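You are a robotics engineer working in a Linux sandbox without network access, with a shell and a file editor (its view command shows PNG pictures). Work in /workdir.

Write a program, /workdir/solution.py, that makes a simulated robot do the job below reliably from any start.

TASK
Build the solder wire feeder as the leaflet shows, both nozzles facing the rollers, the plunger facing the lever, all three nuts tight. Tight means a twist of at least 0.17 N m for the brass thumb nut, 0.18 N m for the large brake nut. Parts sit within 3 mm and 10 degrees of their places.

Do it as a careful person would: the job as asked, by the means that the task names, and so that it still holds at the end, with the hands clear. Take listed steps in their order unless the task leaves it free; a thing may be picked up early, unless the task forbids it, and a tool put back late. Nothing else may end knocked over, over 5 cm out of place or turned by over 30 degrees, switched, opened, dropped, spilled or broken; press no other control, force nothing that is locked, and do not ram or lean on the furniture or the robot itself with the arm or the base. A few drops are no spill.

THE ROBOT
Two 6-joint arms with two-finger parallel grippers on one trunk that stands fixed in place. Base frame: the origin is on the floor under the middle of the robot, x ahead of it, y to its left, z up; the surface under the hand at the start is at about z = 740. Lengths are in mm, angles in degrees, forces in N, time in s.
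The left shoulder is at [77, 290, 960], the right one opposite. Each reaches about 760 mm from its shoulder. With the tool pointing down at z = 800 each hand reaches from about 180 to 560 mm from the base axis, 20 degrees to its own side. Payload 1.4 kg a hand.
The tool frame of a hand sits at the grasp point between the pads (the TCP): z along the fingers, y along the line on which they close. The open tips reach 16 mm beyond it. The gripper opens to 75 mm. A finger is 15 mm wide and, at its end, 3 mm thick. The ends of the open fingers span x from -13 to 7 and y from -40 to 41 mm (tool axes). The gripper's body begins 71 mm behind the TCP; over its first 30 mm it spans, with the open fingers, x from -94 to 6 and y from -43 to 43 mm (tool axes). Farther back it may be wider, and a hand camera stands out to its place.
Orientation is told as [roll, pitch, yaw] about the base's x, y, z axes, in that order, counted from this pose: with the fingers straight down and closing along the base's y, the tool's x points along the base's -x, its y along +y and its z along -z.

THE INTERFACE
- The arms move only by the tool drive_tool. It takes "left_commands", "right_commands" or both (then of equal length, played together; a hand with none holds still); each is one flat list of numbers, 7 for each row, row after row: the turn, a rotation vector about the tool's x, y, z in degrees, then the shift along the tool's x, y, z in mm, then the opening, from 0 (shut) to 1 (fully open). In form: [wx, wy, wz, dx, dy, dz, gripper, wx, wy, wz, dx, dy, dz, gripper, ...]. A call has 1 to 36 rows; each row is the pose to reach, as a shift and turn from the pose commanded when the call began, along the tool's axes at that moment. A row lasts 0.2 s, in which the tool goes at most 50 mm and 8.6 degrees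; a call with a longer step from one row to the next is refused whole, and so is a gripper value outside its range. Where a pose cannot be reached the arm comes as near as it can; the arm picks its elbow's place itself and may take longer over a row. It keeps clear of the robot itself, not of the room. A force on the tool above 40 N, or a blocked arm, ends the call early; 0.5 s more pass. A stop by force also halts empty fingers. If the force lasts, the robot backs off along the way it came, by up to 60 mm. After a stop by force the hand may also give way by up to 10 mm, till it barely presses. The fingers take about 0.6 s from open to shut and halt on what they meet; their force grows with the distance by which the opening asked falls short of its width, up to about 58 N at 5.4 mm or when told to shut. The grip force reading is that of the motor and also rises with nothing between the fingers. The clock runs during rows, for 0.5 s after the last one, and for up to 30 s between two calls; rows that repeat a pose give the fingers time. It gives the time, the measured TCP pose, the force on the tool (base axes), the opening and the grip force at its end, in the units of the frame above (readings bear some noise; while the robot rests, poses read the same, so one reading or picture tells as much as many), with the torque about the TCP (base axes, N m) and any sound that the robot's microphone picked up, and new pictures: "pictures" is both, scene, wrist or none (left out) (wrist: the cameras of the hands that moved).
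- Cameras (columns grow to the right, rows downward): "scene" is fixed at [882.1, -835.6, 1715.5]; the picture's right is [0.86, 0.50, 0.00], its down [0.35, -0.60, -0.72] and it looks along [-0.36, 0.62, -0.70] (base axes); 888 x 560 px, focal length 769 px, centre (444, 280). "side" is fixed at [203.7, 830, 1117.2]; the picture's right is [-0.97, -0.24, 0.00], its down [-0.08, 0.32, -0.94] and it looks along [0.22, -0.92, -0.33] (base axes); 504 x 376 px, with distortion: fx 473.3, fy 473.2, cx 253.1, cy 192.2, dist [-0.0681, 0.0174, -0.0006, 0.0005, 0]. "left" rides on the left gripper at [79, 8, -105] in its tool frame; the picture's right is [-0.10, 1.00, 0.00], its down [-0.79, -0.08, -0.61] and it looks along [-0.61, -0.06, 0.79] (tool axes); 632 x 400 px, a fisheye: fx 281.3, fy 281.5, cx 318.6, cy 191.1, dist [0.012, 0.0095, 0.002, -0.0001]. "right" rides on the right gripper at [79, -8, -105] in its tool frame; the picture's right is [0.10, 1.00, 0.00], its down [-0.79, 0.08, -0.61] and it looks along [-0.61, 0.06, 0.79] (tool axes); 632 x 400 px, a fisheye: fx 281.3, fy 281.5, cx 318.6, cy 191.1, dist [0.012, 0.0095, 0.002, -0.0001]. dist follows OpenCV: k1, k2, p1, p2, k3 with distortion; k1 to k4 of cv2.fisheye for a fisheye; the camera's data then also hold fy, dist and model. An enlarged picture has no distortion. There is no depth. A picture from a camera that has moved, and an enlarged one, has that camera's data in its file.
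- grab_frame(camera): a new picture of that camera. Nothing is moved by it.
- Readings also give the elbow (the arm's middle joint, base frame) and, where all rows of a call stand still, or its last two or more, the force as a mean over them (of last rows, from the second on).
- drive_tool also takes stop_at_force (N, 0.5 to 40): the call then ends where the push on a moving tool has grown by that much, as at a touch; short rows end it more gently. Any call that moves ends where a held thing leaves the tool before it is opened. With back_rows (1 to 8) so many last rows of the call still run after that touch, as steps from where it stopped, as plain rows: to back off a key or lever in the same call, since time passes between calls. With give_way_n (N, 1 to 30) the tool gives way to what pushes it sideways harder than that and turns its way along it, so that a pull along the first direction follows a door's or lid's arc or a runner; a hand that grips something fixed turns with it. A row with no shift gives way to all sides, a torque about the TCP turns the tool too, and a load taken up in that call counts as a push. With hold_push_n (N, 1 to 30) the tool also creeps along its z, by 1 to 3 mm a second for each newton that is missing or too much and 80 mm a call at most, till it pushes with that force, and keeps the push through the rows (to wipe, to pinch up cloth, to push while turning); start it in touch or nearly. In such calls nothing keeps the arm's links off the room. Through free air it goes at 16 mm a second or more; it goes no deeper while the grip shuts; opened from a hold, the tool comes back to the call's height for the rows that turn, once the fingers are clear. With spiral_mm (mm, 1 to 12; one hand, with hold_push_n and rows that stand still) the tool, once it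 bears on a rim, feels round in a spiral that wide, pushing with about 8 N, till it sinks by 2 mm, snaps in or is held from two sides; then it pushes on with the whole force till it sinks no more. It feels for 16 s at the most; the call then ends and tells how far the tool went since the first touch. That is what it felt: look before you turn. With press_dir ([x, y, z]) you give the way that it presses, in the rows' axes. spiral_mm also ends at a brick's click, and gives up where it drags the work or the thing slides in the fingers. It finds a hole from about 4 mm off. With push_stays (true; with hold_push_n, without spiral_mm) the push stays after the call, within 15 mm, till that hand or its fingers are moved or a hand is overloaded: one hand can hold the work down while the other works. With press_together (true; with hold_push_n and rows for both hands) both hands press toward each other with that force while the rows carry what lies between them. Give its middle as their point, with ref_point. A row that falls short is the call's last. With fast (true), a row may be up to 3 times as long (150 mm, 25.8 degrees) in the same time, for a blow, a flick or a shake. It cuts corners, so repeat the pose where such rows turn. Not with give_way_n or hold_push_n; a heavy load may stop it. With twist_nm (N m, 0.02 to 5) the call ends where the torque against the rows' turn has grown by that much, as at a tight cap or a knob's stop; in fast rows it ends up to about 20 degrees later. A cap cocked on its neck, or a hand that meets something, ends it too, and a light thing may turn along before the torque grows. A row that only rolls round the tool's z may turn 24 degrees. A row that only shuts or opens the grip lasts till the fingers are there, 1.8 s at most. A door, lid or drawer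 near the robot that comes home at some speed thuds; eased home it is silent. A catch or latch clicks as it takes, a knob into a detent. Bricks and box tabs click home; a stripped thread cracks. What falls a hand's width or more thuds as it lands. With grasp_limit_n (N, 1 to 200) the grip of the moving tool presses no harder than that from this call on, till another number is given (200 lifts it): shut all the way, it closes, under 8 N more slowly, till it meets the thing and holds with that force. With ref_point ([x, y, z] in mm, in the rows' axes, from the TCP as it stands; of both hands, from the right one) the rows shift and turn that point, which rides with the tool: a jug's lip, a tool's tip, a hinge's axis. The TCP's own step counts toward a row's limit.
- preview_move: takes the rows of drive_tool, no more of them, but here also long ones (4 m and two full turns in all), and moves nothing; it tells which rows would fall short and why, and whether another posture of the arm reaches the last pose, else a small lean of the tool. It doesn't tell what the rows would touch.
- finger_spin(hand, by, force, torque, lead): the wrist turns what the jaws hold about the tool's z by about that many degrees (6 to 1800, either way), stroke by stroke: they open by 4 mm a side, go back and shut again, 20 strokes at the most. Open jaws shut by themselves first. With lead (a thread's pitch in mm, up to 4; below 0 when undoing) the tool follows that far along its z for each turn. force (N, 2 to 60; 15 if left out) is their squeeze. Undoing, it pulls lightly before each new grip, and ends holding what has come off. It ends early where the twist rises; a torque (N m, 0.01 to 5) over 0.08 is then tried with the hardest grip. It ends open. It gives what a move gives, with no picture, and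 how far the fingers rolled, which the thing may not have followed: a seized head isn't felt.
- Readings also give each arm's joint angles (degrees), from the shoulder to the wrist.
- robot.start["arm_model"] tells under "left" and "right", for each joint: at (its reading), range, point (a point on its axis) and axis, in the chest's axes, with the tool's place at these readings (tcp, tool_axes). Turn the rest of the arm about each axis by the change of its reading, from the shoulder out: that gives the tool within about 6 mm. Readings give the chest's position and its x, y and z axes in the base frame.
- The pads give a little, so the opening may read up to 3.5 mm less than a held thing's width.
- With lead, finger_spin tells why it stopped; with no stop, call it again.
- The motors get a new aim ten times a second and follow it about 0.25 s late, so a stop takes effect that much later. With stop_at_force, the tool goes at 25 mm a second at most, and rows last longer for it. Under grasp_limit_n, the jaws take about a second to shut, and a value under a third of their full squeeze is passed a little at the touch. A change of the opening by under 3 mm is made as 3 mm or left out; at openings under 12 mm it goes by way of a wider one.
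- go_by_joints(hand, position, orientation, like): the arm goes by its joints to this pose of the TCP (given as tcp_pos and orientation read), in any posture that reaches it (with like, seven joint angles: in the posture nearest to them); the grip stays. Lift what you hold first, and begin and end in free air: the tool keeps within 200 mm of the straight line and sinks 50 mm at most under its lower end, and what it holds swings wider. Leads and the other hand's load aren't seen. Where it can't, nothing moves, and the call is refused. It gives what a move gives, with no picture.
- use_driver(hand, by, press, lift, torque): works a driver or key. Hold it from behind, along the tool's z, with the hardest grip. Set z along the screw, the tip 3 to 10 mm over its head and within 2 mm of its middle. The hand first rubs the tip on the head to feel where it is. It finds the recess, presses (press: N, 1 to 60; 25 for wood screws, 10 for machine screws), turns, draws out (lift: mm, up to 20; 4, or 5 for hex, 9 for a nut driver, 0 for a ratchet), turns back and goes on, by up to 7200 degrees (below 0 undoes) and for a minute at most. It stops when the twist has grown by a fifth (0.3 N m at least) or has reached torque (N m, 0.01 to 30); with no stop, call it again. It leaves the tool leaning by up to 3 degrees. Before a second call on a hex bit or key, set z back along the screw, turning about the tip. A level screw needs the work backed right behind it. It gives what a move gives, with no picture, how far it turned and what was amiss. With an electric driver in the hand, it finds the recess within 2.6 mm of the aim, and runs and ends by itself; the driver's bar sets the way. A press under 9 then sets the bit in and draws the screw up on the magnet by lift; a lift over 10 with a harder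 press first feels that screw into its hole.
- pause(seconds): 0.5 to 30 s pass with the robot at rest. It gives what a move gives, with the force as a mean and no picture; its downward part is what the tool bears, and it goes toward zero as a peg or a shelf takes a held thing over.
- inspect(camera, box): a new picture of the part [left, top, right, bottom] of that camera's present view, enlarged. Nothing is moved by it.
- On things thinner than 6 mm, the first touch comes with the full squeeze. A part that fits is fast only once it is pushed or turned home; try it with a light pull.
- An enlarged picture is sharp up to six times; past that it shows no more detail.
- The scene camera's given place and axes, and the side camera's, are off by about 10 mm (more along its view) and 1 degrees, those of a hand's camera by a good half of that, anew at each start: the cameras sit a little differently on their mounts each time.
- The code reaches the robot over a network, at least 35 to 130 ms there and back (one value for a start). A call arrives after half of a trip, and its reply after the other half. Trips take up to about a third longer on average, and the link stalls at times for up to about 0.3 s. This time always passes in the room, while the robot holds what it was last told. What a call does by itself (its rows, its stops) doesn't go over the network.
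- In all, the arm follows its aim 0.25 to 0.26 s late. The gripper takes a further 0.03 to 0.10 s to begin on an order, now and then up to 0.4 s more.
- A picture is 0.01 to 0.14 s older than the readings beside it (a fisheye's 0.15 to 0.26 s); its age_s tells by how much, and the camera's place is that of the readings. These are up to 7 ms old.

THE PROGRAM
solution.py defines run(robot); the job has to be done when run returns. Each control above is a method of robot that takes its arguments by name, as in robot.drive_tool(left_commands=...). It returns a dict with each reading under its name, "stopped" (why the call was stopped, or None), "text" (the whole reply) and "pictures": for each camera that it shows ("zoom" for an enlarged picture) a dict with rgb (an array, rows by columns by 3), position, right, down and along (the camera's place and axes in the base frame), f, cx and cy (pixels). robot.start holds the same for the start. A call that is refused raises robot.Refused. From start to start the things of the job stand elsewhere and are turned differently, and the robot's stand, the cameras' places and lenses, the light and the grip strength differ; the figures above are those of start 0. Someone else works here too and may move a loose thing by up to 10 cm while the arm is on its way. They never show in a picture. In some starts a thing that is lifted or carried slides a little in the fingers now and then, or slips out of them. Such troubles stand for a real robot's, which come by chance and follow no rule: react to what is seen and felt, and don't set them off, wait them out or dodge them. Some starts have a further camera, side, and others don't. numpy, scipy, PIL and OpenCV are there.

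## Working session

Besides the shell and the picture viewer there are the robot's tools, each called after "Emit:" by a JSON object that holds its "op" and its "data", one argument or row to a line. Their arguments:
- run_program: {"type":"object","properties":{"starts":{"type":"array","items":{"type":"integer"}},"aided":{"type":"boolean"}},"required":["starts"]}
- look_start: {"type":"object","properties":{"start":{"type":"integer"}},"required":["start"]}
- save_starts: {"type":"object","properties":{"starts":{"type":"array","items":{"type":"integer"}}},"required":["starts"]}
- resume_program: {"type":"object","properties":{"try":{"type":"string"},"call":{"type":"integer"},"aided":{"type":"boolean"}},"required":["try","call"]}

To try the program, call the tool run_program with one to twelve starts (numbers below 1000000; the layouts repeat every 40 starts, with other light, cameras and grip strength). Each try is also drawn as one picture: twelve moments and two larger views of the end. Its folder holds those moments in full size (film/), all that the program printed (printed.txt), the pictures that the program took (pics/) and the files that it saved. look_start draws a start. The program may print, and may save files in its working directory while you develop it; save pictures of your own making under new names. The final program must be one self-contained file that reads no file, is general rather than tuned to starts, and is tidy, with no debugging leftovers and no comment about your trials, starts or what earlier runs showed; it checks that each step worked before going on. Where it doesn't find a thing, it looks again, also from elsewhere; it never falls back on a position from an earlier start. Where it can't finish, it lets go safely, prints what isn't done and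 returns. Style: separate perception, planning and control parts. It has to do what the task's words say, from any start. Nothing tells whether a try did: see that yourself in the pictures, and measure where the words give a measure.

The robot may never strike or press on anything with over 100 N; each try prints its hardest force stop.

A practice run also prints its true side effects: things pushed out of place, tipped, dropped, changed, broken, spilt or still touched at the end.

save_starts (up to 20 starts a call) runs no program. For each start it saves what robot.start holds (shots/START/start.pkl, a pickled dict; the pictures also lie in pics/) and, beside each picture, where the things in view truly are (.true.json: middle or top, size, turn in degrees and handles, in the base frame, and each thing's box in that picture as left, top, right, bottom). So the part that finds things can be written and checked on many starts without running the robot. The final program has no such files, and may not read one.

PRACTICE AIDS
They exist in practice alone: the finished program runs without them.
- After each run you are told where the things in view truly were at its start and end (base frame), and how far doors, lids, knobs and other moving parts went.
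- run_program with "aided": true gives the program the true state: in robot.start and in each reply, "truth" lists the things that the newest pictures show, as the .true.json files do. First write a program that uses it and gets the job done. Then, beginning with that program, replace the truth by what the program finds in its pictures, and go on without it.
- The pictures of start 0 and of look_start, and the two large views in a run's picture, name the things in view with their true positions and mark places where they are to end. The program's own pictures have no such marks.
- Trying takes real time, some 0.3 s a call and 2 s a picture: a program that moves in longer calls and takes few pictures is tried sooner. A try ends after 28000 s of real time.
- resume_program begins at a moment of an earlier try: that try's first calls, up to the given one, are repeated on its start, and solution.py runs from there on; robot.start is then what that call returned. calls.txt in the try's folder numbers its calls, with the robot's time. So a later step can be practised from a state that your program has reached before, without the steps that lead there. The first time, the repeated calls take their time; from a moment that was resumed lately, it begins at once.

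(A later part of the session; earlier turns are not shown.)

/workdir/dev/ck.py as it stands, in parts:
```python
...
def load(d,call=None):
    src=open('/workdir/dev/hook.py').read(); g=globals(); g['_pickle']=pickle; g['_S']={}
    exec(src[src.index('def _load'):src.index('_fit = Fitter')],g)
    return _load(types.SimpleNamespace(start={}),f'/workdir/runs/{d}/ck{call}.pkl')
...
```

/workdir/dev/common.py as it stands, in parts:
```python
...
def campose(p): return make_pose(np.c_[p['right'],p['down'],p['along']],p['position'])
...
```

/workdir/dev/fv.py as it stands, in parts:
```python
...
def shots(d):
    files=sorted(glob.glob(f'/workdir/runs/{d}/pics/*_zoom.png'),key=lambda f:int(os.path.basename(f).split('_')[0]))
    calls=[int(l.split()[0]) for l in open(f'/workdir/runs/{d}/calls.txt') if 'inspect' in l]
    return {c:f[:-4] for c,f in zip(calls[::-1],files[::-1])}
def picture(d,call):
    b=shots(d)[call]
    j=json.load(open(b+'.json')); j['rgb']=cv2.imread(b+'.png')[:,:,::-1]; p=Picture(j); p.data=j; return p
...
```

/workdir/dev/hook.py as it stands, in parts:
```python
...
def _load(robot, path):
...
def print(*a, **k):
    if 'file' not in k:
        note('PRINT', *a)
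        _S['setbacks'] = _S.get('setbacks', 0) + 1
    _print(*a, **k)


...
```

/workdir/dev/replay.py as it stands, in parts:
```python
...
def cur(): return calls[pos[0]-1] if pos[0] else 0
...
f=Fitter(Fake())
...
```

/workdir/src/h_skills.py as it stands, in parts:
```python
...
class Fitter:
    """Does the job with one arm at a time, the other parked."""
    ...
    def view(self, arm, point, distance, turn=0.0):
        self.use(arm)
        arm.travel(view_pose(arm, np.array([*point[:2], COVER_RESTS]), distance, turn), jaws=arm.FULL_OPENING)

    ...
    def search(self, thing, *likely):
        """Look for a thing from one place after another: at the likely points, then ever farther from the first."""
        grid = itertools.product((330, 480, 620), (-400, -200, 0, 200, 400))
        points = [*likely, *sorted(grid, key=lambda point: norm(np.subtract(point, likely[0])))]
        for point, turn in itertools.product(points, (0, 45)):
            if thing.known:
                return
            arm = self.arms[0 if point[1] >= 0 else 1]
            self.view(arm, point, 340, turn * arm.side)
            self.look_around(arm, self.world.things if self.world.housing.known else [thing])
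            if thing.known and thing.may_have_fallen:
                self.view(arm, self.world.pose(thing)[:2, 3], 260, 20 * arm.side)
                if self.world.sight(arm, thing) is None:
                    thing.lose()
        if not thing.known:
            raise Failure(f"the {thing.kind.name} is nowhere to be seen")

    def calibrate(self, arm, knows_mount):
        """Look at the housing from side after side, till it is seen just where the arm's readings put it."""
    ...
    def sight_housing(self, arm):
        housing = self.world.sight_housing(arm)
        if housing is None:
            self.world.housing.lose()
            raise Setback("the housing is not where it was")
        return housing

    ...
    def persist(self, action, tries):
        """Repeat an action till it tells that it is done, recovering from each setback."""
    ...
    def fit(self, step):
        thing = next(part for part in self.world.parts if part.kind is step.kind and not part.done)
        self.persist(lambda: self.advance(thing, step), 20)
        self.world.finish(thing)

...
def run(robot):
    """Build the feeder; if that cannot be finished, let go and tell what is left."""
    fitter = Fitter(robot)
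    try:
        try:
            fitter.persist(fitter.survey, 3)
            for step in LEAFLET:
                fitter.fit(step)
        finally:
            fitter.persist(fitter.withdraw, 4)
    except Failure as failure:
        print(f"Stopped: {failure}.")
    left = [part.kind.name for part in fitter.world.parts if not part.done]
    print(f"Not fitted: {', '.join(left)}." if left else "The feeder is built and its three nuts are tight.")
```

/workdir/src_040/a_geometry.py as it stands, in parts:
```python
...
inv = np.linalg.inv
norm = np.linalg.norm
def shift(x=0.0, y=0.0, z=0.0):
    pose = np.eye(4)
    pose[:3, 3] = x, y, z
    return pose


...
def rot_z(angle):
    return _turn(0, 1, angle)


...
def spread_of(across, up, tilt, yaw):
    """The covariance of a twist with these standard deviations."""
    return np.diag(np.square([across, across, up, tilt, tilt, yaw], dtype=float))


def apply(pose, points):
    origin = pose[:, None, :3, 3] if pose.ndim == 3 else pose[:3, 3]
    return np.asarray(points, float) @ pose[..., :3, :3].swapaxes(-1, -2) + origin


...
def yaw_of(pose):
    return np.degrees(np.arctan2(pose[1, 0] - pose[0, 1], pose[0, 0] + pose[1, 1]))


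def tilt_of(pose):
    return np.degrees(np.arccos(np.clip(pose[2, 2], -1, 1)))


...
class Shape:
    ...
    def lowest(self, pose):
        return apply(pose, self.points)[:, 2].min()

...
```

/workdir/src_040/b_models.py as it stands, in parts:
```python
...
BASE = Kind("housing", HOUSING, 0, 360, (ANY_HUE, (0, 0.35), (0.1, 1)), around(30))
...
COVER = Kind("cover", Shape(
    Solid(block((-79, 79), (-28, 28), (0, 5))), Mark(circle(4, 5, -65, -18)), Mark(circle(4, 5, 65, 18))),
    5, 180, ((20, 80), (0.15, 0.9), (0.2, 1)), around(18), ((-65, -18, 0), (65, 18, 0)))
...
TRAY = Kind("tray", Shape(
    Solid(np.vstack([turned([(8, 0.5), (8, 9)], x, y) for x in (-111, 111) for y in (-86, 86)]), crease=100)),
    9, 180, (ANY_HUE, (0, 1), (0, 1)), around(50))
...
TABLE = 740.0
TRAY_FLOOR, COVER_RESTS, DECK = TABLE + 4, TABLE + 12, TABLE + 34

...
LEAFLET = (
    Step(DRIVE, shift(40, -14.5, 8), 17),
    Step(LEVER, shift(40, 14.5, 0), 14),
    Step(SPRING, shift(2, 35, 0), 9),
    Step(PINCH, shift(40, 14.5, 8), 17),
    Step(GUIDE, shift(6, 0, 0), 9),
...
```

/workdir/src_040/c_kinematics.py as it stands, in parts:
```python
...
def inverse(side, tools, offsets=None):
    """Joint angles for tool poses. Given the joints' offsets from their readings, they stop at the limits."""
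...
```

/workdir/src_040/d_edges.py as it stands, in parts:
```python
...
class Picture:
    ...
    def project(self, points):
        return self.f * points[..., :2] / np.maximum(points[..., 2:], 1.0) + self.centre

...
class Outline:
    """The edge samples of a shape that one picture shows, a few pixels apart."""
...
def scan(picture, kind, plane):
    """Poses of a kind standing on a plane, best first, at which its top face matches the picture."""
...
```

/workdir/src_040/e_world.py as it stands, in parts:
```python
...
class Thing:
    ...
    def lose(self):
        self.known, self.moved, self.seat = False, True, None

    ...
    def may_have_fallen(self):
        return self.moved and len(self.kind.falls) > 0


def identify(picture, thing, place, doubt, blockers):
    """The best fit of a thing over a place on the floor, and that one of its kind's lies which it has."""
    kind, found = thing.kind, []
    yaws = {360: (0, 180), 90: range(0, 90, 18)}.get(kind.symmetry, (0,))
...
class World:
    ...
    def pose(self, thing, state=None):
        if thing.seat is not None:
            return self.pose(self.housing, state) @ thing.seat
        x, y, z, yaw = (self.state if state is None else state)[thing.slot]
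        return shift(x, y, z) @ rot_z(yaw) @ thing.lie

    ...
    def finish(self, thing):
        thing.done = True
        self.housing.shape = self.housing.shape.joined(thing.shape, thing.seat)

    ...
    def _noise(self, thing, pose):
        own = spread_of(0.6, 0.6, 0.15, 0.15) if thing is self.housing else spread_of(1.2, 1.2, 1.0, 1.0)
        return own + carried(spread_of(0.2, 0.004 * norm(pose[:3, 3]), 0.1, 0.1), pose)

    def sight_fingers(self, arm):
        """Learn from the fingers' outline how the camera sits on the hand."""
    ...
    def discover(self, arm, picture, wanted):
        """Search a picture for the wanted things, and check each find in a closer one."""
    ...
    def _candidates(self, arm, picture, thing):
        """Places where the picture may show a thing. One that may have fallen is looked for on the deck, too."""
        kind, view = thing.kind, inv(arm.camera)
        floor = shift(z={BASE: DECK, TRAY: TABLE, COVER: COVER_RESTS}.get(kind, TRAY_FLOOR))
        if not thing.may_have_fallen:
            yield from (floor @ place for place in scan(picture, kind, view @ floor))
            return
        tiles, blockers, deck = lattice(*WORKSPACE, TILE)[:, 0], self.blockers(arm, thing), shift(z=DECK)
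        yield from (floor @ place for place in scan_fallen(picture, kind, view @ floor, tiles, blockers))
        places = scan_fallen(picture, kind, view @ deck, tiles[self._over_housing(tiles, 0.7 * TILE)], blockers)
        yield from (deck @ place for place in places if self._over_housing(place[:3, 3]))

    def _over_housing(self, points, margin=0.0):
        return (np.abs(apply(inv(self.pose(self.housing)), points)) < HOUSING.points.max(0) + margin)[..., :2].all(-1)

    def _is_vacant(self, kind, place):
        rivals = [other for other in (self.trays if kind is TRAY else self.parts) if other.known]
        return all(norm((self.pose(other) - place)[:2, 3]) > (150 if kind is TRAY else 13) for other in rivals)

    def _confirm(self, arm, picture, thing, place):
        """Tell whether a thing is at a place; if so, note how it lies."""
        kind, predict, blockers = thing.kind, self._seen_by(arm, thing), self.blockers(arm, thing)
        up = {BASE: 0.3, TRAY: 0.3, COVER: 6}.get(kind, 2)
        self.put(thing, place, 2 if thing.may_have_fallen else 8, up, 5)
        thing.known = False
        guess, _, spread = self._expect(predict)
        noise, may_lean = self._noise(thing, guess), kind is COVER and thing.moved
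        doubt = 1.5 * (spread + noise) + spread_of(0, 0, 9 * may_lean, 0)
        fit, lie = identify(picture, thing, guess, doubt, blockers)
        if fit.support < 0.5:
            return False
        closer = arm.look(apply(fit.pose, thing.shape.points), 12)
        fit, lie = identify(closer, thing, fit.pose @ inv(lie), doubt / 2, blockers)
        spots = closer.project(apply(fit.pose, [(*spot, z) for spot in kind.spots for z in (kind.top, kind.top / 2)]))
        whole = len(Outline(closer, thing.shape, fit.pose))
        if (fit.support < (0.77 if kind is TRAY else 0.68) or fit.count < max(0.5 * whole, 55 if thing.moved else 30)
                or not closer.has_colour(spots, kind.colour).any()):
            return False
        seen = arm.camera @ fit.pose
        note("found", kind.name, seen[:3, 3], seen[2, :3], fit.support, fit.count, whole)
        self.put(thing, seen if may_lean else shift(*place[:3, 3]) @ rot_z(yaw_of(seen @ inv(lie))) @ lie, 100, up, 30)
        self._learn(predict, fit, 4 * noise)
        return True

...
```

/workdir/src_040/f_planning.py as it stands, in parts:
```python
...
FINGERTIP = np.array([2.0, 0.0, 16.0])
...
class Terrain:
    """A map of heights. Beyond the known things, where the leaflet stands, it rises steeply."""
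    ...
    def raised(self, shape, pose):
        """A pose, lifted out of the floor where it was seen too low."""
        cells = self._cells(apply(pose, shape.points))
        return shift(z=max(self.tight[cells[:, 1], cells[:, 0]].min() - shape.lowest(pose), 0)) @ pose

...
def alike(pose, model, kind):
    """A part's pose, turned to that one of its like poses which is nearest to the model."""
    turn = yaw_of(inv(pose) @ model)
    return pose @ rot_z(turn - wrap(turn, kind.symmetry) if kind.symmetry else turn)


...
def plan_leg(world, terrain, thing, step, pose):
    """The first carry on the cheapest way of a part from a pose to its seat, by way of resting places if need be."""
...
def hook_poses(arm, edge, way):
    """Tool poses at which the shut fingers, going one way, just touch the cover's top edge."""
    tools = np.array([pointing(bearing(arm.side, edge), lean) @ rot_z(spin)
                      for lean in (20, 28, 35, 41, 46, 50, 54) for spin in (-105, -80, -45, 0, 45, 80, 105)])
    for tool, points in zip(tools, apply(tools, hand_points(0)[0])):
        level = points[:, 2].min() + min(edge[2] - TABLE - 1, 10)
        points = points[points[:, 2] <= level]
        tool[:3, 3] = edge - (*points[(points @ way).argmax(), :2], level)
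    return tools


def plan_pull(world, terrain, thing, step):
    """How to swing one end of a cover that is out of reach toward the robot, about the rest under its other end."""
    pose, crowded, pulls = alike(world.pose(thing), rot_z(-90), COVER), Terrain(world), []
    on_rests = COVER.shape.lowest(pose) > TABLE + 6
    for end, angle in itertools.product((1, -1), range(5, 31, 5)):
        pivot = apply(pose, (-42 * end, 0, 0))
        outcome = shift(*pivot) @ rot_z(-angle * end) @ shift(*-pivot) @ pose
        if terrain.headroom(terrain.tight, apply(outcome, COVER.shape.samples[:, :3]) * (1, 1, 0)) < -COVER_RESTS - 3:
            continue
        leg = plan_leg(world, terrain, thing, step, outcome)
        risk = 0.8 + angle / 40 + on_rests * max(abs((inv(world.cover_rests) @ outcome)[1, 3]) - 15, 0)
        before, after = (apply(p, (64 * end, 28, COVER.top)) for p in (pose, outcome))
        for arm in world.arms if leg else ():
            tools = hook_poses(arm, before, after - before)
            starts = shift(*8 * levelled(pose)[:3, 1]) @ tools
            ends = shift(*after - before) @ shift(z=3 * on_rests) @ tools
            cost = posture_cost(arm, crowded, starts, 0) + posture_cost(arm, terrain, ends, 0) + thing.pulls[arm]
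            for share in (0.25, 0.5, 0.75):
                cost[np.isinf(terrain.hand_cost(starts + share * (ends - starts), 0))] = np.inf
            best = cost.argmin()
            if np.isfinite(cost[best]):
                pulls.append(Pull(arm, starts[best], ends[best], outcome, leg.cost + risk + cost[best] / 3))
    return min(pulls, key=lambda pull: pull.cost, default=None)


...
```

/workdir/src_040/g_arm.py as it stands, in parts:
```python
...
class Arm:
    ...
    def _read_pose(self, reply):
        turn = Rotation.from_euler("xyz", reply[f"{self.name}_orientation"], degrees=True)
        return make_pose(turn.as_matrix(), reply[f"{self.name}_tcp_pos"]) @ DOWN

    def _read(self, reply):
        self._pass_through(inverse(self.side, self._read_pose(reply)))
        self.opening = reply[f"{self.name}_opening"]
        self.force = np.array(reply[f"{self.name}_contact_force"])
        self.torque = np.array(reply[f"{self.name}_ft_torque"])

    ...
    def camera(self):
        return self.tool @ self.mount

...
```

```bash
cd /workdir/dev; sed -e '$d' replay.py > replay2.py; cat >> replay2.py <<'E'
def dump(path):
    w=f.world
    pickle.dump(dict(state=w.state, cov=w.covariance, things=[{k: v for k, v in vars(t).items() if k not in ('kind', 'shape', 'carries', 'strokes', 'pulls')} for t in w.things], rests=w.cover_rests, bare=w.bare,
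                      arms=[{k: (w.things.index(v) if isinstance(v, Thing) else v) for k, v in vars(a).items() if k not in ('robot', 'errors')} for a in f.arms],
                      parked=[a in f.parked for a in f.arms]), open(path, 'wb'))
for step in LEAFLET[:8]: print('==',step.kind.name,cur()); f.fit(step)
print('at',cur()); dump(f'/workdir/dev/r815_ck{cur()}.pkl')
print(f.world.pose(f.world.housing), f.world.state[:24])
E
time CH=9 timeout 400 python3 replay2.py 040_start815 372 2>&1 | tail -50; cat ck.py
```

```text
[4] found housing [366.11  17.05 771.51] [-0.01 -0.02  1.  ] 0.9206818181818184 812 849
[13] found tray [392.56 327.86 735.06] [0.01 0.01 1.  ] 0.948 237 250
[16] found brass nut [427.86 300.69 743.26] [-0.    0.01  1.  ] 0.8822355289421157 132 191
[16] found brass nut [403.01 246.22 743.07] [-0.    0.01  1.  ] 0.8857715430861723 132 189
[16] found brake disc [343.52 355.89 743.35] [0.   0.01 1.  ] 0.9805825242718447 202 206
[16] found spool [462.71 376.3  743.69] [-0.    0.01  1.  ] 0.9362269179516468 573 639
[16] found pressure collar [314.36 291.98 744.07] [-0.  0.  1.] 0.9328358208955224 125 134
[16] found brake nut [372.49 419.5  744.87] [0.01 0.   1.  ] 0.7569955817378498 200 257
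   DIVERGED 36 right [-17.95 -34.12  28.31   6.02   0.88  32.5 ]
   DIVERGED 38 right [-46.05 -30.01  21.42   0.17  -0.67 -32.29]
   DIVERGED 39 right [-48.55 -31.66  24.43  -0.26  -0.28   0.01]
   DIVERGED 40 right [-52.04 -26.33  14.86   2.93  -0.68  50.77]
Traceback (most recent call last):
  File "/workdir/dev/replay2.py", line 53, in <module>
    f.persist(f.survey,3)
    ~~~~~~~~~^^^^^^^^^^^^
  File "/workdir/src/h_skills.py", line 405, in persist
    done, self.interrupted = action(), False
                             ~~~~~~^^
  File "/workdir/src/h_skills.py", line 81, in survey
    self.calibrate(arm, knows_mount)
    ~~~~~~~~~~~~~~^^^^^^^^^^^^^^^^^^
  File "/workdir/src/h_skills.py", line 63, in calibrate
    seen = world.sight_housing(arm)
  File "/workdir/dev/replay2.py", line 31, in new
    def new(self,arm,*a): sync(arm); return old(self,arm,*a)
                          ~~~~^^^^^
  File "/workdir/dev/replay2.py", line 27, in sync
    if np.abs(q-arm.joints).max()>15: print('   DIVERGED',calls[pos[0]],arm.name,q-arm.joints); bad[0]+=1; assert bad[0]<4
                                                                                                                  ^^^^^^^^
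AssertionError
from common import *
import types
def load(d,call=None):
    src=open('/workdir/dev/hook.py').read(); g=globals(); g['_pickle']=pickle; g['_S']={}
    exec(src[src.index('def _load'):src.index('_fit = Fitter')],g)
    return _load(types.SimpleNamespace(start={}),f'/workdir/runs/{d}/ck{call}.pkl')
def at_step(d,k):
    import re
    return load(d,re.search(rf'step {k} .* checkpoint (\d+)',open(f'/workdir/runs/{d}/log.txt').read())[1])
real	0m16.981s
user	0m17.430s
sys	0m0.794s
```

```bash
cd /workdir/dev; sed -n 1,62p ../runs/040_start815/calls.txt | awk '{printf "%s:%s ",$1,substr($4,1,1)}'; echo; python3 - <<'E'
s=open('replay2.py').read()
s=s.replace("f.persist(f.survey,3)","""def calibrate(self,arm,knows):
    w=self.world
    for turn in (-65, 65, -35, 35, 0, -55, 55, 0):
        self.view(arm, w.pose(w.housing)[:2, 3], 270, turn * arm.side)
        tool=campose(json.load(open(shots(d)[calls[pos[0]]]+'.json')))@inv(arm.given_mount)
        print('cal',turn,calls[pos[0]],inverse(arm.side,tool)-arm.joints)
        if np.abs(inverse(arm.side,tool)-arm.joints).max()>15: return
        knows=knows or w.sight_fingers(arm); w.sight_housing(arm)
Fitter.calibrate=calibrate
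f.persist(f.survey,3)""")
open('replay2.py','w').write(s)
E
time CH=9 timeout 400 python3 replay2.py 040_start815 372 2>&1 | cut -c1-150 | tail -50
```

```text
1:d 2:d 3:i 4:i 5:i 6:d 7:i 8:d 9:i 10:d 11:i 12:d 13:i 14:i 15:d 16:i 17:i 18:i 19:i 20:i 21:i 22:i 23:i 24:i 25:i 26:i 27:d 28:d 29:i 30:i 31:d 32:i 33:d 34:i 35:d 36:i 37:d 38:i 39:i 40:i 41:d 42:i 43:i 44:i 45:i 46:i 47:i 48:i 49:i 50:i 51:d 52:d 53:i 54:i 55:d 56:d 57:i 58:d 59:d 60:i 61:d 62:d 
cal -35 36 [-17.95 -34.13  28.33   6.01   0.88  32.48]
[38] found tray [ 344.24 -311.98  739.84] [-0. -0.  1.] 0.9902912621359223 204 206
[42] found drive roller [ 308.68 -218.02  744.97] [-0.01 -0.    1.  ] 0.7685039370078741 246 344
[42] found pinch lever [ 410.2  -284.08  745.53] [-0.01  0.    1.  ] 0.9655172413793104 420 435
[42] found spring block [ 379.1  -394.97  744.17] [-0.  0.  1.] 0.8869509043927649 209 228
[42] found pinch roller [ 291.72 -275.57  745.04] [ 0. -0.  1.] 1.0 208 208
[42] found wire guide [ 363.43 -238.39  742.79] [ 0. -0.  1.] 0.9648275862068966 197 222
[42] found wire guide [ 343.96 -306.06  743.32] [0.   0.01 1.  ] 0.8849315068493152 168 208
[42] found spacer sleeve [ 274.98 -333.28  745.92] [ 0.   -0.01  1.  ] 1.0 99 99
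[42] found spacer sleeve [ 262.35 -376.38  746.37] [ 0.   -0.01  1.  ] 1.0 111 111
[53] found cover [562.38 -42.54 749.56] [ 0.01 -0.01  1.  ] 0.9879275653923542 491 497
== drive roller 54
[54] leg right 28 True [0. 0. 1.] [0. 0. 1.] [392.51 -14.3  781.99]
== pinch lever 81
[81] leg right 6 True [0. 0. 1.] [0. 0. 1.] [406.73   9.66 774.01]
Setback: the pinch lever does not lie as expected.
[83] leg right 6 True [0. 0. 1.] [0. 0. 1.] [406.74   9.66 774.01]
== spring block 112
[112] leg right 22 True [0. 0. 1.] [0. 0. 1.] [386.07  46.   774.02]
Setback: the spring block is not in the fingers as it was.
   DIVERGED 171 right [ 22.64 -17.47  25.07  -7.71   1.3    5.16]
   DIVERGED 174 right [ 23.21  -1.16  53.4  -62.6    0.9    5.17]
   DIVERGED 178 right [ 24.24  -6.07  50.48 -53.87   0.51 -37.67]
   DIVERGED 180 right [ 60.96  41.53 -34.13 -17.52  -0.07   3.69]
Traceback (most recent call last):
  File "/workdir/dev/replay2.py", line 68, in <module>
    for step in LEAFLET[:8]: print('==',step.kind.name,cur()); f.fit(step)
                                                               ~~~~~^^^^^^
  File "/workdir/src/h_skills.py", line 414, in fit
    self.persist(lambda: self.advance(thing, step), 20)
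    ~~~~~~~~~~~~^^^^^^^^^^^^^^^^^^^^^^^^^^^^^^^^^^^^^^^
  File "/workdir/src/h_skills.py", line 405, in persist
    done, self.interrupted = action(), False
                             ~~~~~~^^
  File "/workdir/src/h_skills.py", line 414, in <lambda>
    self.persist(lambda: self.advance(thing, step), 20)
                         ~~~~~~~~~~~~^^^^^^^^^^^^^
  File "/workdir/src/h_skills.py", line 373, in advance
    self.search(wanted, self.world.pose(wanted)[:2, 3])
    ~~~~~~~~~~~^^^^^^^^^^^^^^^^^^^^^^^^^^^^^^^^^^^^^^^^
  File "/workdir/src/h_skills.py", line 48, in search
    self.look_around(arm, self.world.things if self.world.housing.known else [thing])
    ~~~~~~~~~~~~~~~~^^^^^^^^^^^^^^^^^^^^^^^^^^^^^^^^^^^^^^^^^^^^^^^^^^^^^^^^^^^^^^^^^
  File "/workdir/dev/replay2.py", line 39, in look_around
    def look_around(self,arm,wanted): sync(arm); around_(self,arm,wanted); pos[0]+=len(group())
                                      ~~~~^^^^^
  File "/workdir/dev/replay2.py", line 27, in sync
    if np.abs(q-arm.joints).max()>15: print('   DIVERGED',calls[pos[0]],arm.name,q-arm.joints); bad[0]+=1; assert bad[0]<4
                                                                                                                  ^^^^^^^^
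AssertionError
real	0m36.573s
user	0m40.278s
sys	0m1.215s
```

```bash
cd /workdir/dev; python3 - <<'E'
s=open('replay2.py').read()
s=s[:s.index("for step in LEAFLET[:8]")]+"""for step in LEAFLET[:2]: f.fit(step)
for t,step in zip(f.world.parts[2:8],LEAFLET[2:8]): t.seat=step.seat; t.moved=True; f.world.finish(t)
dump('/workdir/dev/r815_ck319.pkl'); print(f.world.pose(f.world.housing), f.world.state[:24])
"""
open('replay2.py','w').write(s)
E
CH=9 timeout 400 python3 replay2.py 040_start815 372 2>&1 | cut -c1-200 | tail -6
cd /workdir; python3 - <<'E'
import re
def sub(path,a,b):
    s=open(path).read(); assert s.count(a)==1,(path,a); open(path,'w').write(s.replace(a,b))
sub('src/b_models.py',"TRAY_FLOOR, COVER_RESTS, DECK = TABLE + 4, TABLE + 12, TABLE + 34","TRAY_FLOOR, COVER_RESTS, DECK, ROLLER_TOPS = TABLE + 4, TABLE + 12, TABLE + 34, TABLE + 57")
sub('src/e_world.py','''One that may have fallen is looked for on the deck, too."""
        kind, view = thing.kind, inv(arm.camera)
        floor = shift(z={BASE: DECK, TRAY: TABLE, COVER: COVER_RESTS}.get(kind, TRAY_FLOOR))
''','''One that may have fallen is looked for on the housing, too."""
        kind, view = thing.kind, inv(arm.camera)
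        floor = shift(z={BASE: DECK, TRAY: TABLE, COVER: COVER_RESTS}.get(kind, TRAY_FLOOR))
        for level, margin in ((shift(z=ROLLER_TOPS), 0), (shift(z=DECK), 70)) if thing.may_lean else ():
            places = scan(picture, kind, view @ level)[:3]
            yield from (level @ place for place in places if self._over_housing(place[:3, 3], margin))
''')
sub('src/e_world.py','''        return self.moved and len(self.kind.falls) > 0
''','''        return self.moved and len(self.kind.falls) > 0

    @property
    def may_lean(self):
        return self.moved and self.kind is COVER
''')
sub('src/e_world.py','''        rivals = [other for other in (self.trays if kind is TRAY else self.parts) if other.known]
        return all(norm((self.pose(other) - place)[:2, 3]) > (150 if kind is TRAY else 13) for other in rivals)
''','''        rivals = [other for other in {TRAY: self.trays, COVER: []}.get(kind, self.parts) if other.known]
        return all(norm((self.pose(other) - place)[:2, 3]) > (150 if kind is TRAY else 13) for other in rivals)

    def _bears_cover(self, pose):
        """Whether the cover can lie so: above the table, and steeply only by the housing. Its drawings do not."""
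        return COVER.shape.lowest(pose) > TABLE - 10 and (tilt_of(pose) < 25 or self._over_housing(pose[:3, 3], 70))
''')
sub('src/e_world.py','''        noise, may_lean = self._noise(thing, guess), kind is COVER and thing.moved
        doubt = 1.5 * (spread + noise) + spread_of(0, 0, 9 * may_lean, 0)
''','''        noise, may_lean = self._noise(thing, guess), thing.may_lean
        doubt = 1.5 * (spread + noise) + spread_of(0, 0, 9 * may_lean, 0)
''')
sub('src/e_world.py','''        seen = arm.camera @ fit.pose
        note("found", kind.name, seen[:3, 3], seen[2, :3], fit.support, fit.count, whole)
''','''        seen = arm.camera @ fit.pose
        note("found", kind.name, seen[:3, 3], seen[2, :3], fit.support, fit.count, whole)
        if may_lean and not self._bears_cover(seen):
            return False
''')
sub('src/f_planning.py','min(edge[2] - TABLE - 1, 10)','np.clip(edge[2] - TABLE - 1, 1, 10)')
sub('src/f_planning.py','''    pose, crowded, pulls = alike(world.pose(thing), rot_z(-90), COVER), Terrain(world), []
''','''    pose, crowded, pulls = alike(terrain.raised(COVER.shape, world.pose(thing)), rot_z(-90), COVER), Terrain(world), []
''')
sub('src/h_skills.py','if thing.known and thing.may_have_fallen:','if thing.known and (thing.may_have_fallen or thing.may_lean):')
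E
cat > dev/t11.py <<'E'
from fv import *
import types, common
src=open('/workdir/dev/hook.py').read(); _pickle=pickle; _S={}
exec(src[src.index('def _load'):src.index('_fit = Fitter')])
d='040_start815'; calls=sorted(shots(d))
def note(*a): print('   ',*a)
common.note=note
ident=common.identify
def identify(picture,thing,place,doubt,blockers):
    r=ident(picture,thing,place,doubt,blockers); s=ARM.camera@r[0].pose; g=ARM.camera@place
    print('      id',g[:3,3],'->',s[:3,3],f'yaw {yaw_of(s):.0f} tilt {tilt_of(s):.0f} s={r[0].support:.2f} n={r[0].count}'); return r
common.identify=identify
for c in map(int,sys.argv[1:]):
    f=_load(types.SimpleNamespace(start={}),'/workdir/dev/r815_ck319.pkl'); w=f.world; w.cover.lose()
    cam=campose(picture(d,c).data)
    prev=[l for l in open(f'/workdir/runs/{d}/calls.txt')]
    arm=f.arms[{322:1,330:1,339:0,346:0,357:1,360:1,367:0}[c]]; ARM=arm
    arm.joints=inverse(arm.side,cam@inv(arm.given_mount)); arm.opening=75; arm.play=0*arm.play
    grp=[c]
    while grp[-1]+1 in calls: grp.append(grp[-1]+1)
    arm.look=lambda points,border=6: min((picture(d,k) for k in grp[1:]),key=lambda p:norm(p.project(points.mean(0))-p.size/2))
    t=time.time(); print('call',c,arm.name,arm.joints)
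    w.discover(arm,picture(d,c),[w.cover]); print('  known',w.cover.known,f'{time.time()-t:.1f}s')
    if w.cover.known:
        p=w.pose(w.cover); print('  pose',p[:3,3],yaw_of(p),tilt_of(p))
        ter=Terrain(w,w.cover); leg=plan_leg(w,ter,w.cover,LEAFLET[8],p); pull=plan_pull(w,ter,w.cover,LEAFLET[8])
        print('  leg',leg and (leg.arm.name,leg.final,leg.cost,apply(leg.grip.tool,FINGERTIP),leg.opening),'pull',pull)
E
cd dev; time python3 t11.py 322 330 339 346 357 360 367 2>&1 | cut -c1-170
```

```text
Setback: the pinch lever does not lie as expected.
[83] leg right 6 True [0. 0. 1.] [0. 0. 1.] [406.74   9.66 774.01]
[[  0.84   0.54   0.   365.58]
 [ -0.54   0.84   0.    17.55]
 [  0.     0.     1.   774.02]
 [  0.     0.     0.     1.  ]] [ 0.61 -0.08 -0.34  0.15  1.36 -2.88  0.01  4.97  2.89 -0.73  0.09 -0.65 -0.49  0.05 -0.22  2.91 -0.    2.03 -0.21  2.5  -4.66  0.13 -0.68 -0.18]
call 322 right [40.9  29.56 71.71 67.72 90.02 -1.19]
      id [411.05 -12.75 797.  ] -> [413.   -14.46 798.14] yaw 126 tilt 4 s=0.92 n=239
      id [413.   -14.46 798.14] -> [413.67 -12.63 795.23] yaw 126 tilt 4 s=0.95 n=479
    found cover [413.67 -12.63 795.23] [0.07 0.01 1.  ] 0.9485148514851485 479 509
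  known True 0.7s
  pose [413.82 -12.71 795.16] 126.2070644949406 0.0
  leg ('right', np.True_, np.float64(2.457259764983584), array([-20.,   0.,  -4.]), 76) pull None
call 330 right [45.01 34.06 65.07 73.21 96.84 46.11]
      id [411.05 -12.75 797.  ] -> [412.96 -14.02 797.59] yaw 126 tilt 4 s=0.76 n=199
      id [412.96 -14.02 797.59] -> [412.57 -14.19 797.81] yaw 126 tilt 4 s=0.94 n=534
    found cover [412.57 -14.19 797.81] [0.07 0.02 1.  ] 0.9368421052631579 534 581
  known True 0.8s
  pose [412.75 -14.32 797.86] 126.22726622572233 0.0
  leg ('left', np.True_, np.float64(2.3272626959565024), array([ 0. ,  0. , -3.2]), 76) pull None
call 339 left [46.68 30.6  69.05 80.87 88.54  1.03]
      id [420.32 -12.75 797.  ] -> [419.32 -11.76 798.38] yaw 126 tilt 4 s=0.84 n=156
      id [419.32 -11.76 798.38] -> [419.22 -12.26 798.25] yaw 126 tilt 4 s=0.77 n=287
    found cover [419.22 -12.26 798.25] [0.07 0.03 1.  ] 0.771505376344086 287 455
  known True 0.7s
  pose [419.22 -12.26 798.25] 126.20110664313091 4.198230109489156
  leg ('left', np.True_, np.float64(2.4612675041651935), array([-20. ,   0. ,  -3.2]), 76) pull None
call 346 left [46.68 29.91 69.75 80.55 89.13 46.18]
      id [415.68 -12.75 797.  ] -> [417.88 -14.25 797.78] yaw 126 tilt 4 s=0.72 n=156
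      id [417.88 -14.25 797.78] -> [417.32 -14.29 798.38] yaw 126 tilt 4 s=0.96 n=578
    found cover [417.32 -14.29 798.38] [0.07 0.03 1.  ] 0.956953642384106 578 610
  known True 0.8s
  pose [417.32 -14.29 798.38] 125.96022636493672 4.1642793283455415
  leg ('right', np.True_, np.float64(2.3826827902981798), array([ 0. ,  0. , -3.2]), 76) pull None
call 357 right [22.73 34.03 86.27 17.2  89.77 -2.08]
      id [726.26 274.65 752.  ] -> [726.71 277.71 753.96] yaw 73 tilt 5 s=0.43 n=44
      id [735.53   5.79 752.  ] -> [735.1   -0.41 749.7 ] yaw 18 tilt 10 s=0.53 n=72
      id [735.1   -0.41 749.7 ] -> [737.32   1.1  746.9 ] yaw 18 tilt 13 s=0.52 n=224
      id [730.9  126.32 752.  ] -> [733.14 133.32 753.19] yaw 38 tilt 9 s=0.45 n=46
      id [749.44  66.06 752.  ] -> [756.72  59.55 763.13] yaw 107 tilt 14 s=0.48 n=78
      id [716.99  56.79 752.  ] -> [719.64  54.93 751.24] yaw 125 tilt 17 s=0.31 n=59
      id [703.08  79.96 752.  ] -> [702.98  73.4  748.08] yaw 121 tilt 18 s=0.34 n=64
      id [716.99 251.48 752.  ] -> [721.45 250.95 752.86] yaw 80 tilt 5 s=0.43 n=54
      id [730.9  311.74 752.  ] -> [733.92 310.26 752.88] yaw 68 tilt 10 s=0.49 n=38
  known False 1.6s
call 360 right [22.9  33.6  86.73 15.95 90.62 -0.52]
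      id [726.26 274.65 752.  ] -> [728.54 277.51 753.05] yaw 66 tilt 8 s=0.51 n=42
      id [728.54 277.51 753.05] -> [722.57 285.65 758.77] yaw 61 tilt 11 s=0.50 n=49
      id [749.44   5.79 752.  ] -> [759.85   6.51 753.78] yaw 16 tilt 17 s=0.54 n=74
      id [759.85   6.51 753.78] -> [745.69   1.35 756.86] yaw 17 tilt 23 s=0.57 n=263
      id [707.72  42.88 752.  ] -> [707.48  43.61 750.23] yaw 104 tilt 12 s=0.46 n=91
      id [735.53 126.32 752.  ] -> [728.04 128.07 748.15] yaw 32 tilt 15 s=0.39 n=47
      id [744.8   61.42 752.  ] -> [716.99  46.23 750.06] yaw 94 tilt 27 s=0.42 n=86
      id [693.81  75.33 752.  ] -> [677.9   57.03 743.9 ] yaw 117 tilt 17 s=0.56 n=120
      id [677.9   57.03 743.9 ] -> [668.44  43.33 749.79] yaw 120 tilt 20 s=0.50 n=216
      id [721.63 251.48 752.  ] -> [717.36 254.47 757.6 ] yaw 64 tilt 15 s=0.45 n=22
      id [721.63  61.42 752.  ] -> [706.03  70.98 747.8 ] yaw 118 tilt 18 s=0.33 n=65
  known False 2.3s
call 367 left [26.78 29.07 86.51 32.11 88.63  1.45]
      id [786.52  79.96 752.  ] -> [760.46  79.84 740.82] yaw 177 tilt 16 s=0.58 n=73
      id [760.46  79.84 740.82] -> [759.56  79.25 740.36] yaw 177 tilt 18 s=0.70 n=260
    found cover [759.56  79.25 740.36] [-0.29  0.11  0.95] 0.6970509383378016 260 422
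      id [754.08  70.69 752.  ] -> [733.88  81.3  742.51] yaw 177 tilt 5 s=0.69 n=89
      id [733.88  81.3  742.51] -> [723.84  72.26 748.86] yaw 176 tilt 6 s=0.58 n=211
      id [735.53  15.07 752.  ] -> [747.39   7.73 770.86] yaw 76 tilt 13 s=0.49 n=75
      id [726.26 -40.56 752.  ] -> [724.56 -32.94 751.55] yaw 157 tilt 22 s=0.60 n=68
      id [724.56 -32.94 751.55] -> [737.79 -16.42 751.21] yaw 156 tilt 14 s=0.37 n=64
      id [735.53  84.6  752.  ] -> [720.24  72.98 752.27] yaw 176 tilt 6 s=0.74 n=93
      id [720.24  72.98 752.27] -> [718.27  73.06 753.23] yaw 176 tilt 6 s=0.66 n=247
      id [758.71  19.7  752.  ] -> [756.71  20.12 765.38] yaw 85 tilt 11 s=0.56 n=85
      id [756.71  20.12 765.38] -> [751.96  18.35 768.23] yaw 85 tilt 11 s=0.58 n=196
      id [767.98 -49.83 752.  ] -> [768.46 -55.29 762.14] yaw 153 tilt 22 s=0.62 n=40
      id [768.46 -55.29 762.14] -> [774.84 -44.98 758.83] yaw 152 tilt 24 s=0.67 n=72
      id [754.08  -3.48 752.  ] -> [757.86   5.01 758.33] yaw 64 tilt 17 s=0.46 n=72
  known False 3.4s
real	0m12.362s
user	0m12.376s
sys	0m0.244s
```

```bash
cd /workdir; grep -h "found cover" runs/03[0-9]_*/log.txt runs/02[5-9]_*/log.txt 2>/dev/null | awk '{printf "%.2f\n",$(NF-2)}' | sort -n | head -14 | tr '\n' ' '; grep -h "found cover" runs/03[0-9]_*/log.txt runs/02[5-9]_*/log.txt | wc -l; grep "found cover" runs/03[0-9]_*/log.txt runs/02[5-9]_*/log.txt | awk '$(NF-2)<0.85' | cut -c1-170
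```

```text
0.78 0.79 0.81 0.82 0.91 0.92 0.93 0.93 0.93 0.94 0.94 0.94 0.94 0.94 121
runs/025_start158/log.txt:[482 848s 1510r] found cover [467.95 251.27 750.92] 0.78 156 238
runs/025_start158/log.txt:[506 902s 1582r] found cover [467.1  251.96 750.69] 0.82 161 227
runs/025_start158/log.txt:[530 957s 1648r] found cover [467.28 252.51 750.67] 0.81 160 234
runs/025_start158/log.txt:[554 1013s 1715r] found cover [468.02 251.92 750.97] 0.79 158 230
```

```bash
cd /workdir; python3 - <<'E'
def sub(path,a,b):
    s=open(path).read(); assert s.count(a)==1,(path,a); open(path,'w').write(s.replace(a,b))
sub('src/e_world.py','''        whole = len(Outline(closer, thing.shape, fit.pose))
        if (fit.support < (0.77 if kind is TRAY else 0.68) or fit.count < max(0.5 * whole, 55 if thing.moved else 30)
''','''        whole, enough = len(Outline(closer, thing.shape, fit.pose)), 0.77 if kind in (TRAY, COVER) else 0.68
        if (fit.support < enough or fit.count < max(0.5 * whole, 55 if thing.moved else 30)
''')
sub('src/h_skills.py','''        print(f"Stopped: {failure}.")
''','''        print(f"Stopped: {failure}.")
    except (ArithmeticError, LookupError, ValueError) as error:
        print(f"Stopped by a reckoning that went wrong: {error!r}.")
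''')
E
cat > dev/x8.py <<'E'
def experiment(robot):
    start = dict(robot.start)
    f = _load(robot, '/workdir/dev/r815_ck319.pkl')
    for a in f.arms:
        a.aim = a._read_pose(start)
        a.joints = inverse(a.side, a.aim)
        a._read(start)
        a.aim_doubt, a.held, a.jaws = 5.0, None, 75.0
    f.parked = {f.arms[1]}
    f.world.cover.lose()
    f.fit(LEAFLET[8])
    f.persist(f.withdraw, 4)
E
dev/build.sh dev/x8.py
```

```text
built 2222 lines
```

Emit:
{"op": "resume_program", "data": {
  "try": "040_start815",
  "call": 319
}}

```text
start 815: the program ran to its end; ended at 838 s after 277 calls; force stops 0; side effects: none; picture: runs/042_start815/film.png
truly, at the start (base frame, mm): feeder housing middle [372.0, 17.0, 787.0], turned -31.0 degrees; drive roller middle [318.0, -217.0, 751.0], turned -106.0 degrees; pinch lever middle [420.0, -282.0, 756.0], turned -106.0 degrees; pinch roller middle [302.0, -274.0, 751.0], turned -106.0 degrees; spring block middle [386.0, -392.0, 754.0], turned -106.0 degrees; wire guide middle [378.0, -239.0, 755.0], turned -16.0 degrees; wire guide middle [358.0, -306.0, 755.0], turned -16.0 degrees; spacer sleeve middle [285.0, -332.0, 757.0], turned -106.0 degrees; spacer sleeve middle [273.0, -375.0, 757.0], turned -106.0 degrees; amber roller cover middle [563.0, -44.0, 754.0], turned -80.0 degrees; brake disc middle [343.0, 347.0, 748.0], turned -114.0 degrees; small solder spool middle [462.0, 369.0, 760.0], turned -114.0 degrees; pressure collar middle [315.0, 283.0, 749.0], turned -114.0 degrees; brass thumb nut middle [429.0, 293.0, 751.0], turned 66.0 degrees; brass thumb nut middle [405.0, 238.0, 751.0], turned 66.0 degrees; large brake nut middle [371.0, 411.0, 751.0], turned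 66.0 degrees
truly, at the end (base frame, mm): feeder housing middle [372.0, 17.0, 787.0], turned -31.0 degrees; drive roller middle [399.0, -16.0, 789.0], turned -122.0 degrees; pinch lever middle [414.0, 9.0, 786.0], turned -31.0 degrees; pinch roller middle [414.0, 9.0, 789.0], turned -69.0 degrees; spring block middle [390.0, 44.0, 784.0], turned -31.0 degrees; wire guide middle [431.0, -18.0, 785.0], turned 148.0 degrees; wire guide middle [381.0, 12.0, 785.0], turned -31.0 degrees; spacer sleeve middle [342.0, 14.0, 787.0], turned -18.0 degrees; spacer sleeve middle [472.0, -22.0, 787.0], turned -17.0 degrees; amber roller cover middle [406.0, -4.0, 803.0], turned -31.0 degrees; brake disc middle [343.0, 347.0, 748.0], turned -114.0 degrees; small solder spool middle [462.0, 369.0, 760.0], turned -114.0 degrees; pressure collar middle [315.0, 283.0, 749.0], turned -114.0 degrees; brass thumb nut middle [429.0, 293.0, 751.0], turned 66.0 degrees; brass thumb nut middle [405.0, 238.0, 751.0], turned 66.0 degrees; large brake nut middle [371.0, 411.0, 751.0], turned 66.0 degrees
Setback: the cover does not go onto its place.
```

```bash
cd /workdir; grep -v "fit#" runs/042_start815/log.txt | cut -c1-190 | awk 'NR<=42 || /leg|PRINT|INSERT|set down|grasp|BOTTOM|seated|found/' | head -80; grep -v "fit#" runs/042_start815/log.txt | tail -22 | cut -c1-190
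```

```text
[319 0s 617r] ===== step 8 cover checkpoint 319
[353 541s 732r] found cover [417.86 -10.32 797.63] [0.07 0.02 1.  ] 0.98 446 464
[355 546s 740r] leg left w56 tilt10 tip[0. 0. 2.] final=True cost2.51 up[-0.1 -0.   1. ]>[0. 0. 1.] to[400.  -4. 801.] q[ 41.  58.  54.  62.  86. -10.]->[41. 48. 73. 49. 90. 12.]
[359 556s 751r] reached [ 0.04 -0.21  0.41 -0.04 -0.12 -0.24]
[360 556s 753r] seen [ 0.26 -0.89  0.66 -0.09 -0.13 -0.69]
[361 558s 756r] closed [ 0.26 -0.89  0.66 -0.09 -0.13 -0.69] 54.80 [-5.4  5.3  1.1]
[363 560s 761r] grasp [ 0.09  0.02 -0.13  0.2  -0.11  0.58]
[366 564s 773r] seat [-1.34 -4.1  31.88 -0.02  0.31 -0.13] slide [-0.02 -0.04  0.13 -0.31 -0.11 -0.55]
[369 567s 782r] seat [ 1.54 -0.57 17.53 -0.12 -0.52  0.38] slide [-0.03 -0.02  0.11 -0.31 -0.11 -0.56]
[371 571s 789r] plunge [ 0.69  0.05 -0.52  0.01 -0.07  0.06] [-4.6  5.  11.2]
[374 572s 797r] seat [ 1.12  0.16 14.38  0.04 -0.05 -0.1 ] slide [-0.03 -0.04  0.12 -0.3  -0.05 -0.52]
[376 576s 803r] plunge [-1.08  0.41 -1.22  0.14  0.25 -0.04] [ 2.1 -1.5 13.9]
[379 577s 811r] seat [ 1.12 -0.14 19.78  0.16 -0.2  -0.16] slide [-0.02 -0.04  0.11 -0.31 -0.14 -0.48]
[381 581s 816r] plunge [-0.96  0.29 -1.07  0.1   0.28 -0.01] [ 2.1 -2.2 15.4]
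[384 582s 824r] seat [-1.36  0.33 15.44  0.1   0.18 -0.  ] slide [ 0.01 -0.01  0.08 -0.3  -0.26 -0.46]
[385 584s 828r] plunge [-2.37  0.5  -1.41  0.15  0.5  -0.  ] [-3.7  2.8 12.3]
[388 586s 835r] seat [-0.28  0.12 15.78  0.07 -0.37 -0.01] slide [ 0.08 -0.01  0.1  -0.3  -0.54 -0.44]
[389 588s 839r] plunge [-0.9   0.83 -1.53  0.06 -0.01  0.06] [-3.7  2.8  9.6]
[392 590s 846r] seat [ 0.73 -0.71 17.55 -0.02 -0.26 -0.08] slide [ 0.08 -0.01  0.08 -0.3  -0.48 -0.43]
[393 592s 850r] plunge [-0.4   0.22 -0.98 -0.04 -0.07  0.03] [ 1.2 -1.7 14.7]
[396 594s 857r] seat [ 1.28  0.26 17.93  0.06 -0.19  0.02] slide [ 0.07  0.    0.06 -0.3  -0.51 -0.42]
[398 598s 863r] plunge [-0.96  0.03 -1.09  0.06  0.11 -0.02] [ 2.  -1.7 16.2]
[401 599s 871r] seat [-0.12  0.25 16.22  0.   -0.24 -0.01] slide [ 0.08 -0.01  0.05 -0.29 -0.57 -0.4 ]
[402 601s 876r] plunge [-1.1   0.56 -0.89  0.06  0.19 -0.05] [ 1.3  1.1 14.8]
[405 603s 885r] seat [-0.27  0.26 15.05  0.09 -0.13 -0.03] slide [ 0.12 -0.01  0.04 -0.29 -0.68 -0.39]
[406 605s 890r] plunge [-1.27  0.29 -1.36  0.11  0.19  0.02] [ 1.4 -0.7 14.5]
[409 607s 899r] seat [ 0.72  0.07 17.39 -0.02 -0.13 -0.02] slide [ 0.13  0.    0.04 -0.29 -0.76 -0.38]
[411 610s 907r] plunge [-0.49  0.12 -1.21  0.05  0.07 -0.09] [ 1.1 -1.  14.6]
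[414 612s 915r] seat [-0.39 -1.02 16.19 -0.02 -0.23 -0.2 ] slide [ 0.14 -0.01  0.04 -0.28 -0.8  -0.37]
[416 616s 923r] plunge [-1.19  0.36 -0.95  0.02  0.16  0.02] [ 2.1 -2.  15.9]
[419 617s 933r] seat [ 1.26 -0.35 17.39  0.   -0.2   0.14] slide [ 0.15 -0.    0.01 -0.27 -0.82 -0.34]
[421 621s 942r] plunge [-1.22  0.35 -1.22  0.05  0.2   0.05] [-0.8  0.5 14.5]
[424 622s 951r] seat [-0.35  1.63 16.43  0.   -0.19  0.08] slide [ 0.19 -0.01  0.01 -0.27 -0.98 -0.32]
[426 626s 960r] plunge [-0.43 -0.04 -0.79 -0.01  0.22  0.17] [ 2.7 -1.  15.3]
[429 627s 969r] seat [-0.53 -0.88 14.91  0.03 -0.08  0.14] slide [ 0.24  0.02  0.01 -0.26 -1.12 -0.3 ]
[431 631s 977r] plunge [-0.73 -0.27 -0.87 -0.2  -0.03 -0.17] [ 1.3 -0.5 13.7]
[434 632s 984r] seat [ 1.44  0.53 16.06 -0.02 -0.23 -0.25] slide [ 0.23  0.03 -0.03 -0.25 -1.17 -0.27]
[437 637s 992r] plunge [ 0.04  0.09 -0.54 -0.01 -0.14  0.02] [ 2.8 -1.  15.2]
[440 638s 999r] seat [-2.14  0.97 17.72  0.04  0.34  0.01] slide [ 0.2   0.02 -0.03 -0.23 -1.03 -0.25]
[442 642s 1004r] plunge [-0.99  0.2  -0.99  0.    0.04  0.04] [ 0.7 -0.9 15.4]
[445 644s 1011r] seat [ 1.91 -1.92 17.28 -0.02 -0.18  0.  ] slide [ 0.2   0.04 -0.05 -0.23 -1.09 -0.24]
[447 647s 1015r] plunge [-1.1  -0.28 -0.8  -0.24  0.07  0.03] [ 2.2 -2.2 15.7]
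[463 664s 1055r] PRINT Setback: the cover does not go onto its place.
[467 673s 1076r] set down [-2.66  0.7   2.02  0.71  0.66 -0.36] [-6.1  3.2 11.1]
[474 691s 1094r] found cover [413.58  -7.17 799.41] [-0.03 -0.01  1.  ] 0.98 465 475
[476 696s 1099r] leg left w56 tilt10 tip[-20.   0.  -3.] final=True cost2.34 to[400.  -4. 801.] q[ 39.  47.  77.  47.  86. -11.]->[41. 44. 82. 44. 90. 11.]
[487 720s 1123r] grasp [ 0.85  0.16  0.38  1.02 -2.03  0.12]
[590 825s 1381r] BOTTOM cover 2.53 1.21
[590 825s 1381r] INSERTED cover 19
[595 830s 1392r] seated [-1.39 -0.57  1.17  0.06 -0.05 -0.01] eye [-110.95    9.2   136.15]
[553 789s 1285r] plunge [ 0.06 -0.41 -2.2  -0.12  0.11  0.13] [ 2.4 -1.3 13.1]
[556 790s 1293r] seat [-1.77 -1.99 16.67 -0.05  0.07  0.07] slide [-0.36 -0.04  0.32 -1.07 -1.89  0.08]
[558 794s 1298r] plunge [-0.26  0.25 -1.05 -0.04 -0.06  0.05] [ 2.4 -0.4 13.1]
[561 796s 1305r] seat [ 1.43  0.05 14.82 -0.09 -0.1   0.07] slide [-0.37 -0.04  0.34 -1.07 -1.84  0.09]
[564 801s 1314r] plunge [-1.01 -0.14 -0.96 -0.08 -0.03  0.07] [ 2.6 -1.5 13.1]
[567 802s 1321r] seat [-2.7   0.81 15.5  -0.01 -0.09  0.03] slide [-0.37 -0.04  0.35 -1.07 -1.88  0.09]
[570 807s 1328r] plunge [-0.17  0.11 -1.36 -0.02  0.04 -0.01] [ 2.7 -0.8 12.7]
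[573 808s 1336r] seat [ 0.64 -0.89 16.34  0.03  0.07 -0.08] slide [-0.37 -0.03  0.33 -1.07 -1.87  0.09]
[575 812s 1342r] plunge [-0.51  0.34 -1.25  0.05 -0.07 -0.06] [ 3.8 -1.2 13.6]
[578 813s 1349r] seat [-0.65  1.4  15.2   0.02  0.03 -0.05] slide [-0.4  -0.03  0.33 -1.06 -1.74  0.09]
[580 817s 1354r] plunge [ 0.18  0.02 -1.11  0.    0.18 -0.02] [ 0.9  0.  11.7]
[583 818s 1363r] seat [-2.43 -0.03 15.75  0.04  0.15 -0.06] slide [-0.37 -0.02  0.31 -1.05 -1.88  0.09]
[585 822s 1368r] plunge [ 1.76 -0.31 -8.16 -0.02 -0.31 -0.11] [ 1.4 -0.9 -1.4]
[587 822s 1373r] seat [ 3.77 -1.05  4.2  -0.04 -0.29 -0.13] slide [-0.36 -0.01  0.3  -1.06 -1.9   0.09]
[587 822s 1373r] CONTACT cover 3.91 -8.48
[588 825s 1376r]   TEXT drive_tool stopped in row 5 (left hand): the force on the tool changed by as much as was asked; the commanded pose now lies on the row's line, as far along as the too
[588 825s 1376r] down [ 1.81 -0.3   1.06 -0.02 -0.41 -0.12] [0.7 0.1 1.3]
[590 825s 1381r] seat [ 2.38 -0.86  1.05 -0.14 -0.19 -0.11] slide [-0.41 -0.03  0.26 -1.05 -1.7   0.09]
[590 825s 1381r] BOTTOM cover 2.53 1.21
[590 825s 1381r] INSERTED cover 19
[595 830s 1392r] seated [-1.39 -0.57  1.17  0.06 -0.05 -0.01] eye [-110.95    9.2   136.15]
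[596 838s 1397r] END
```

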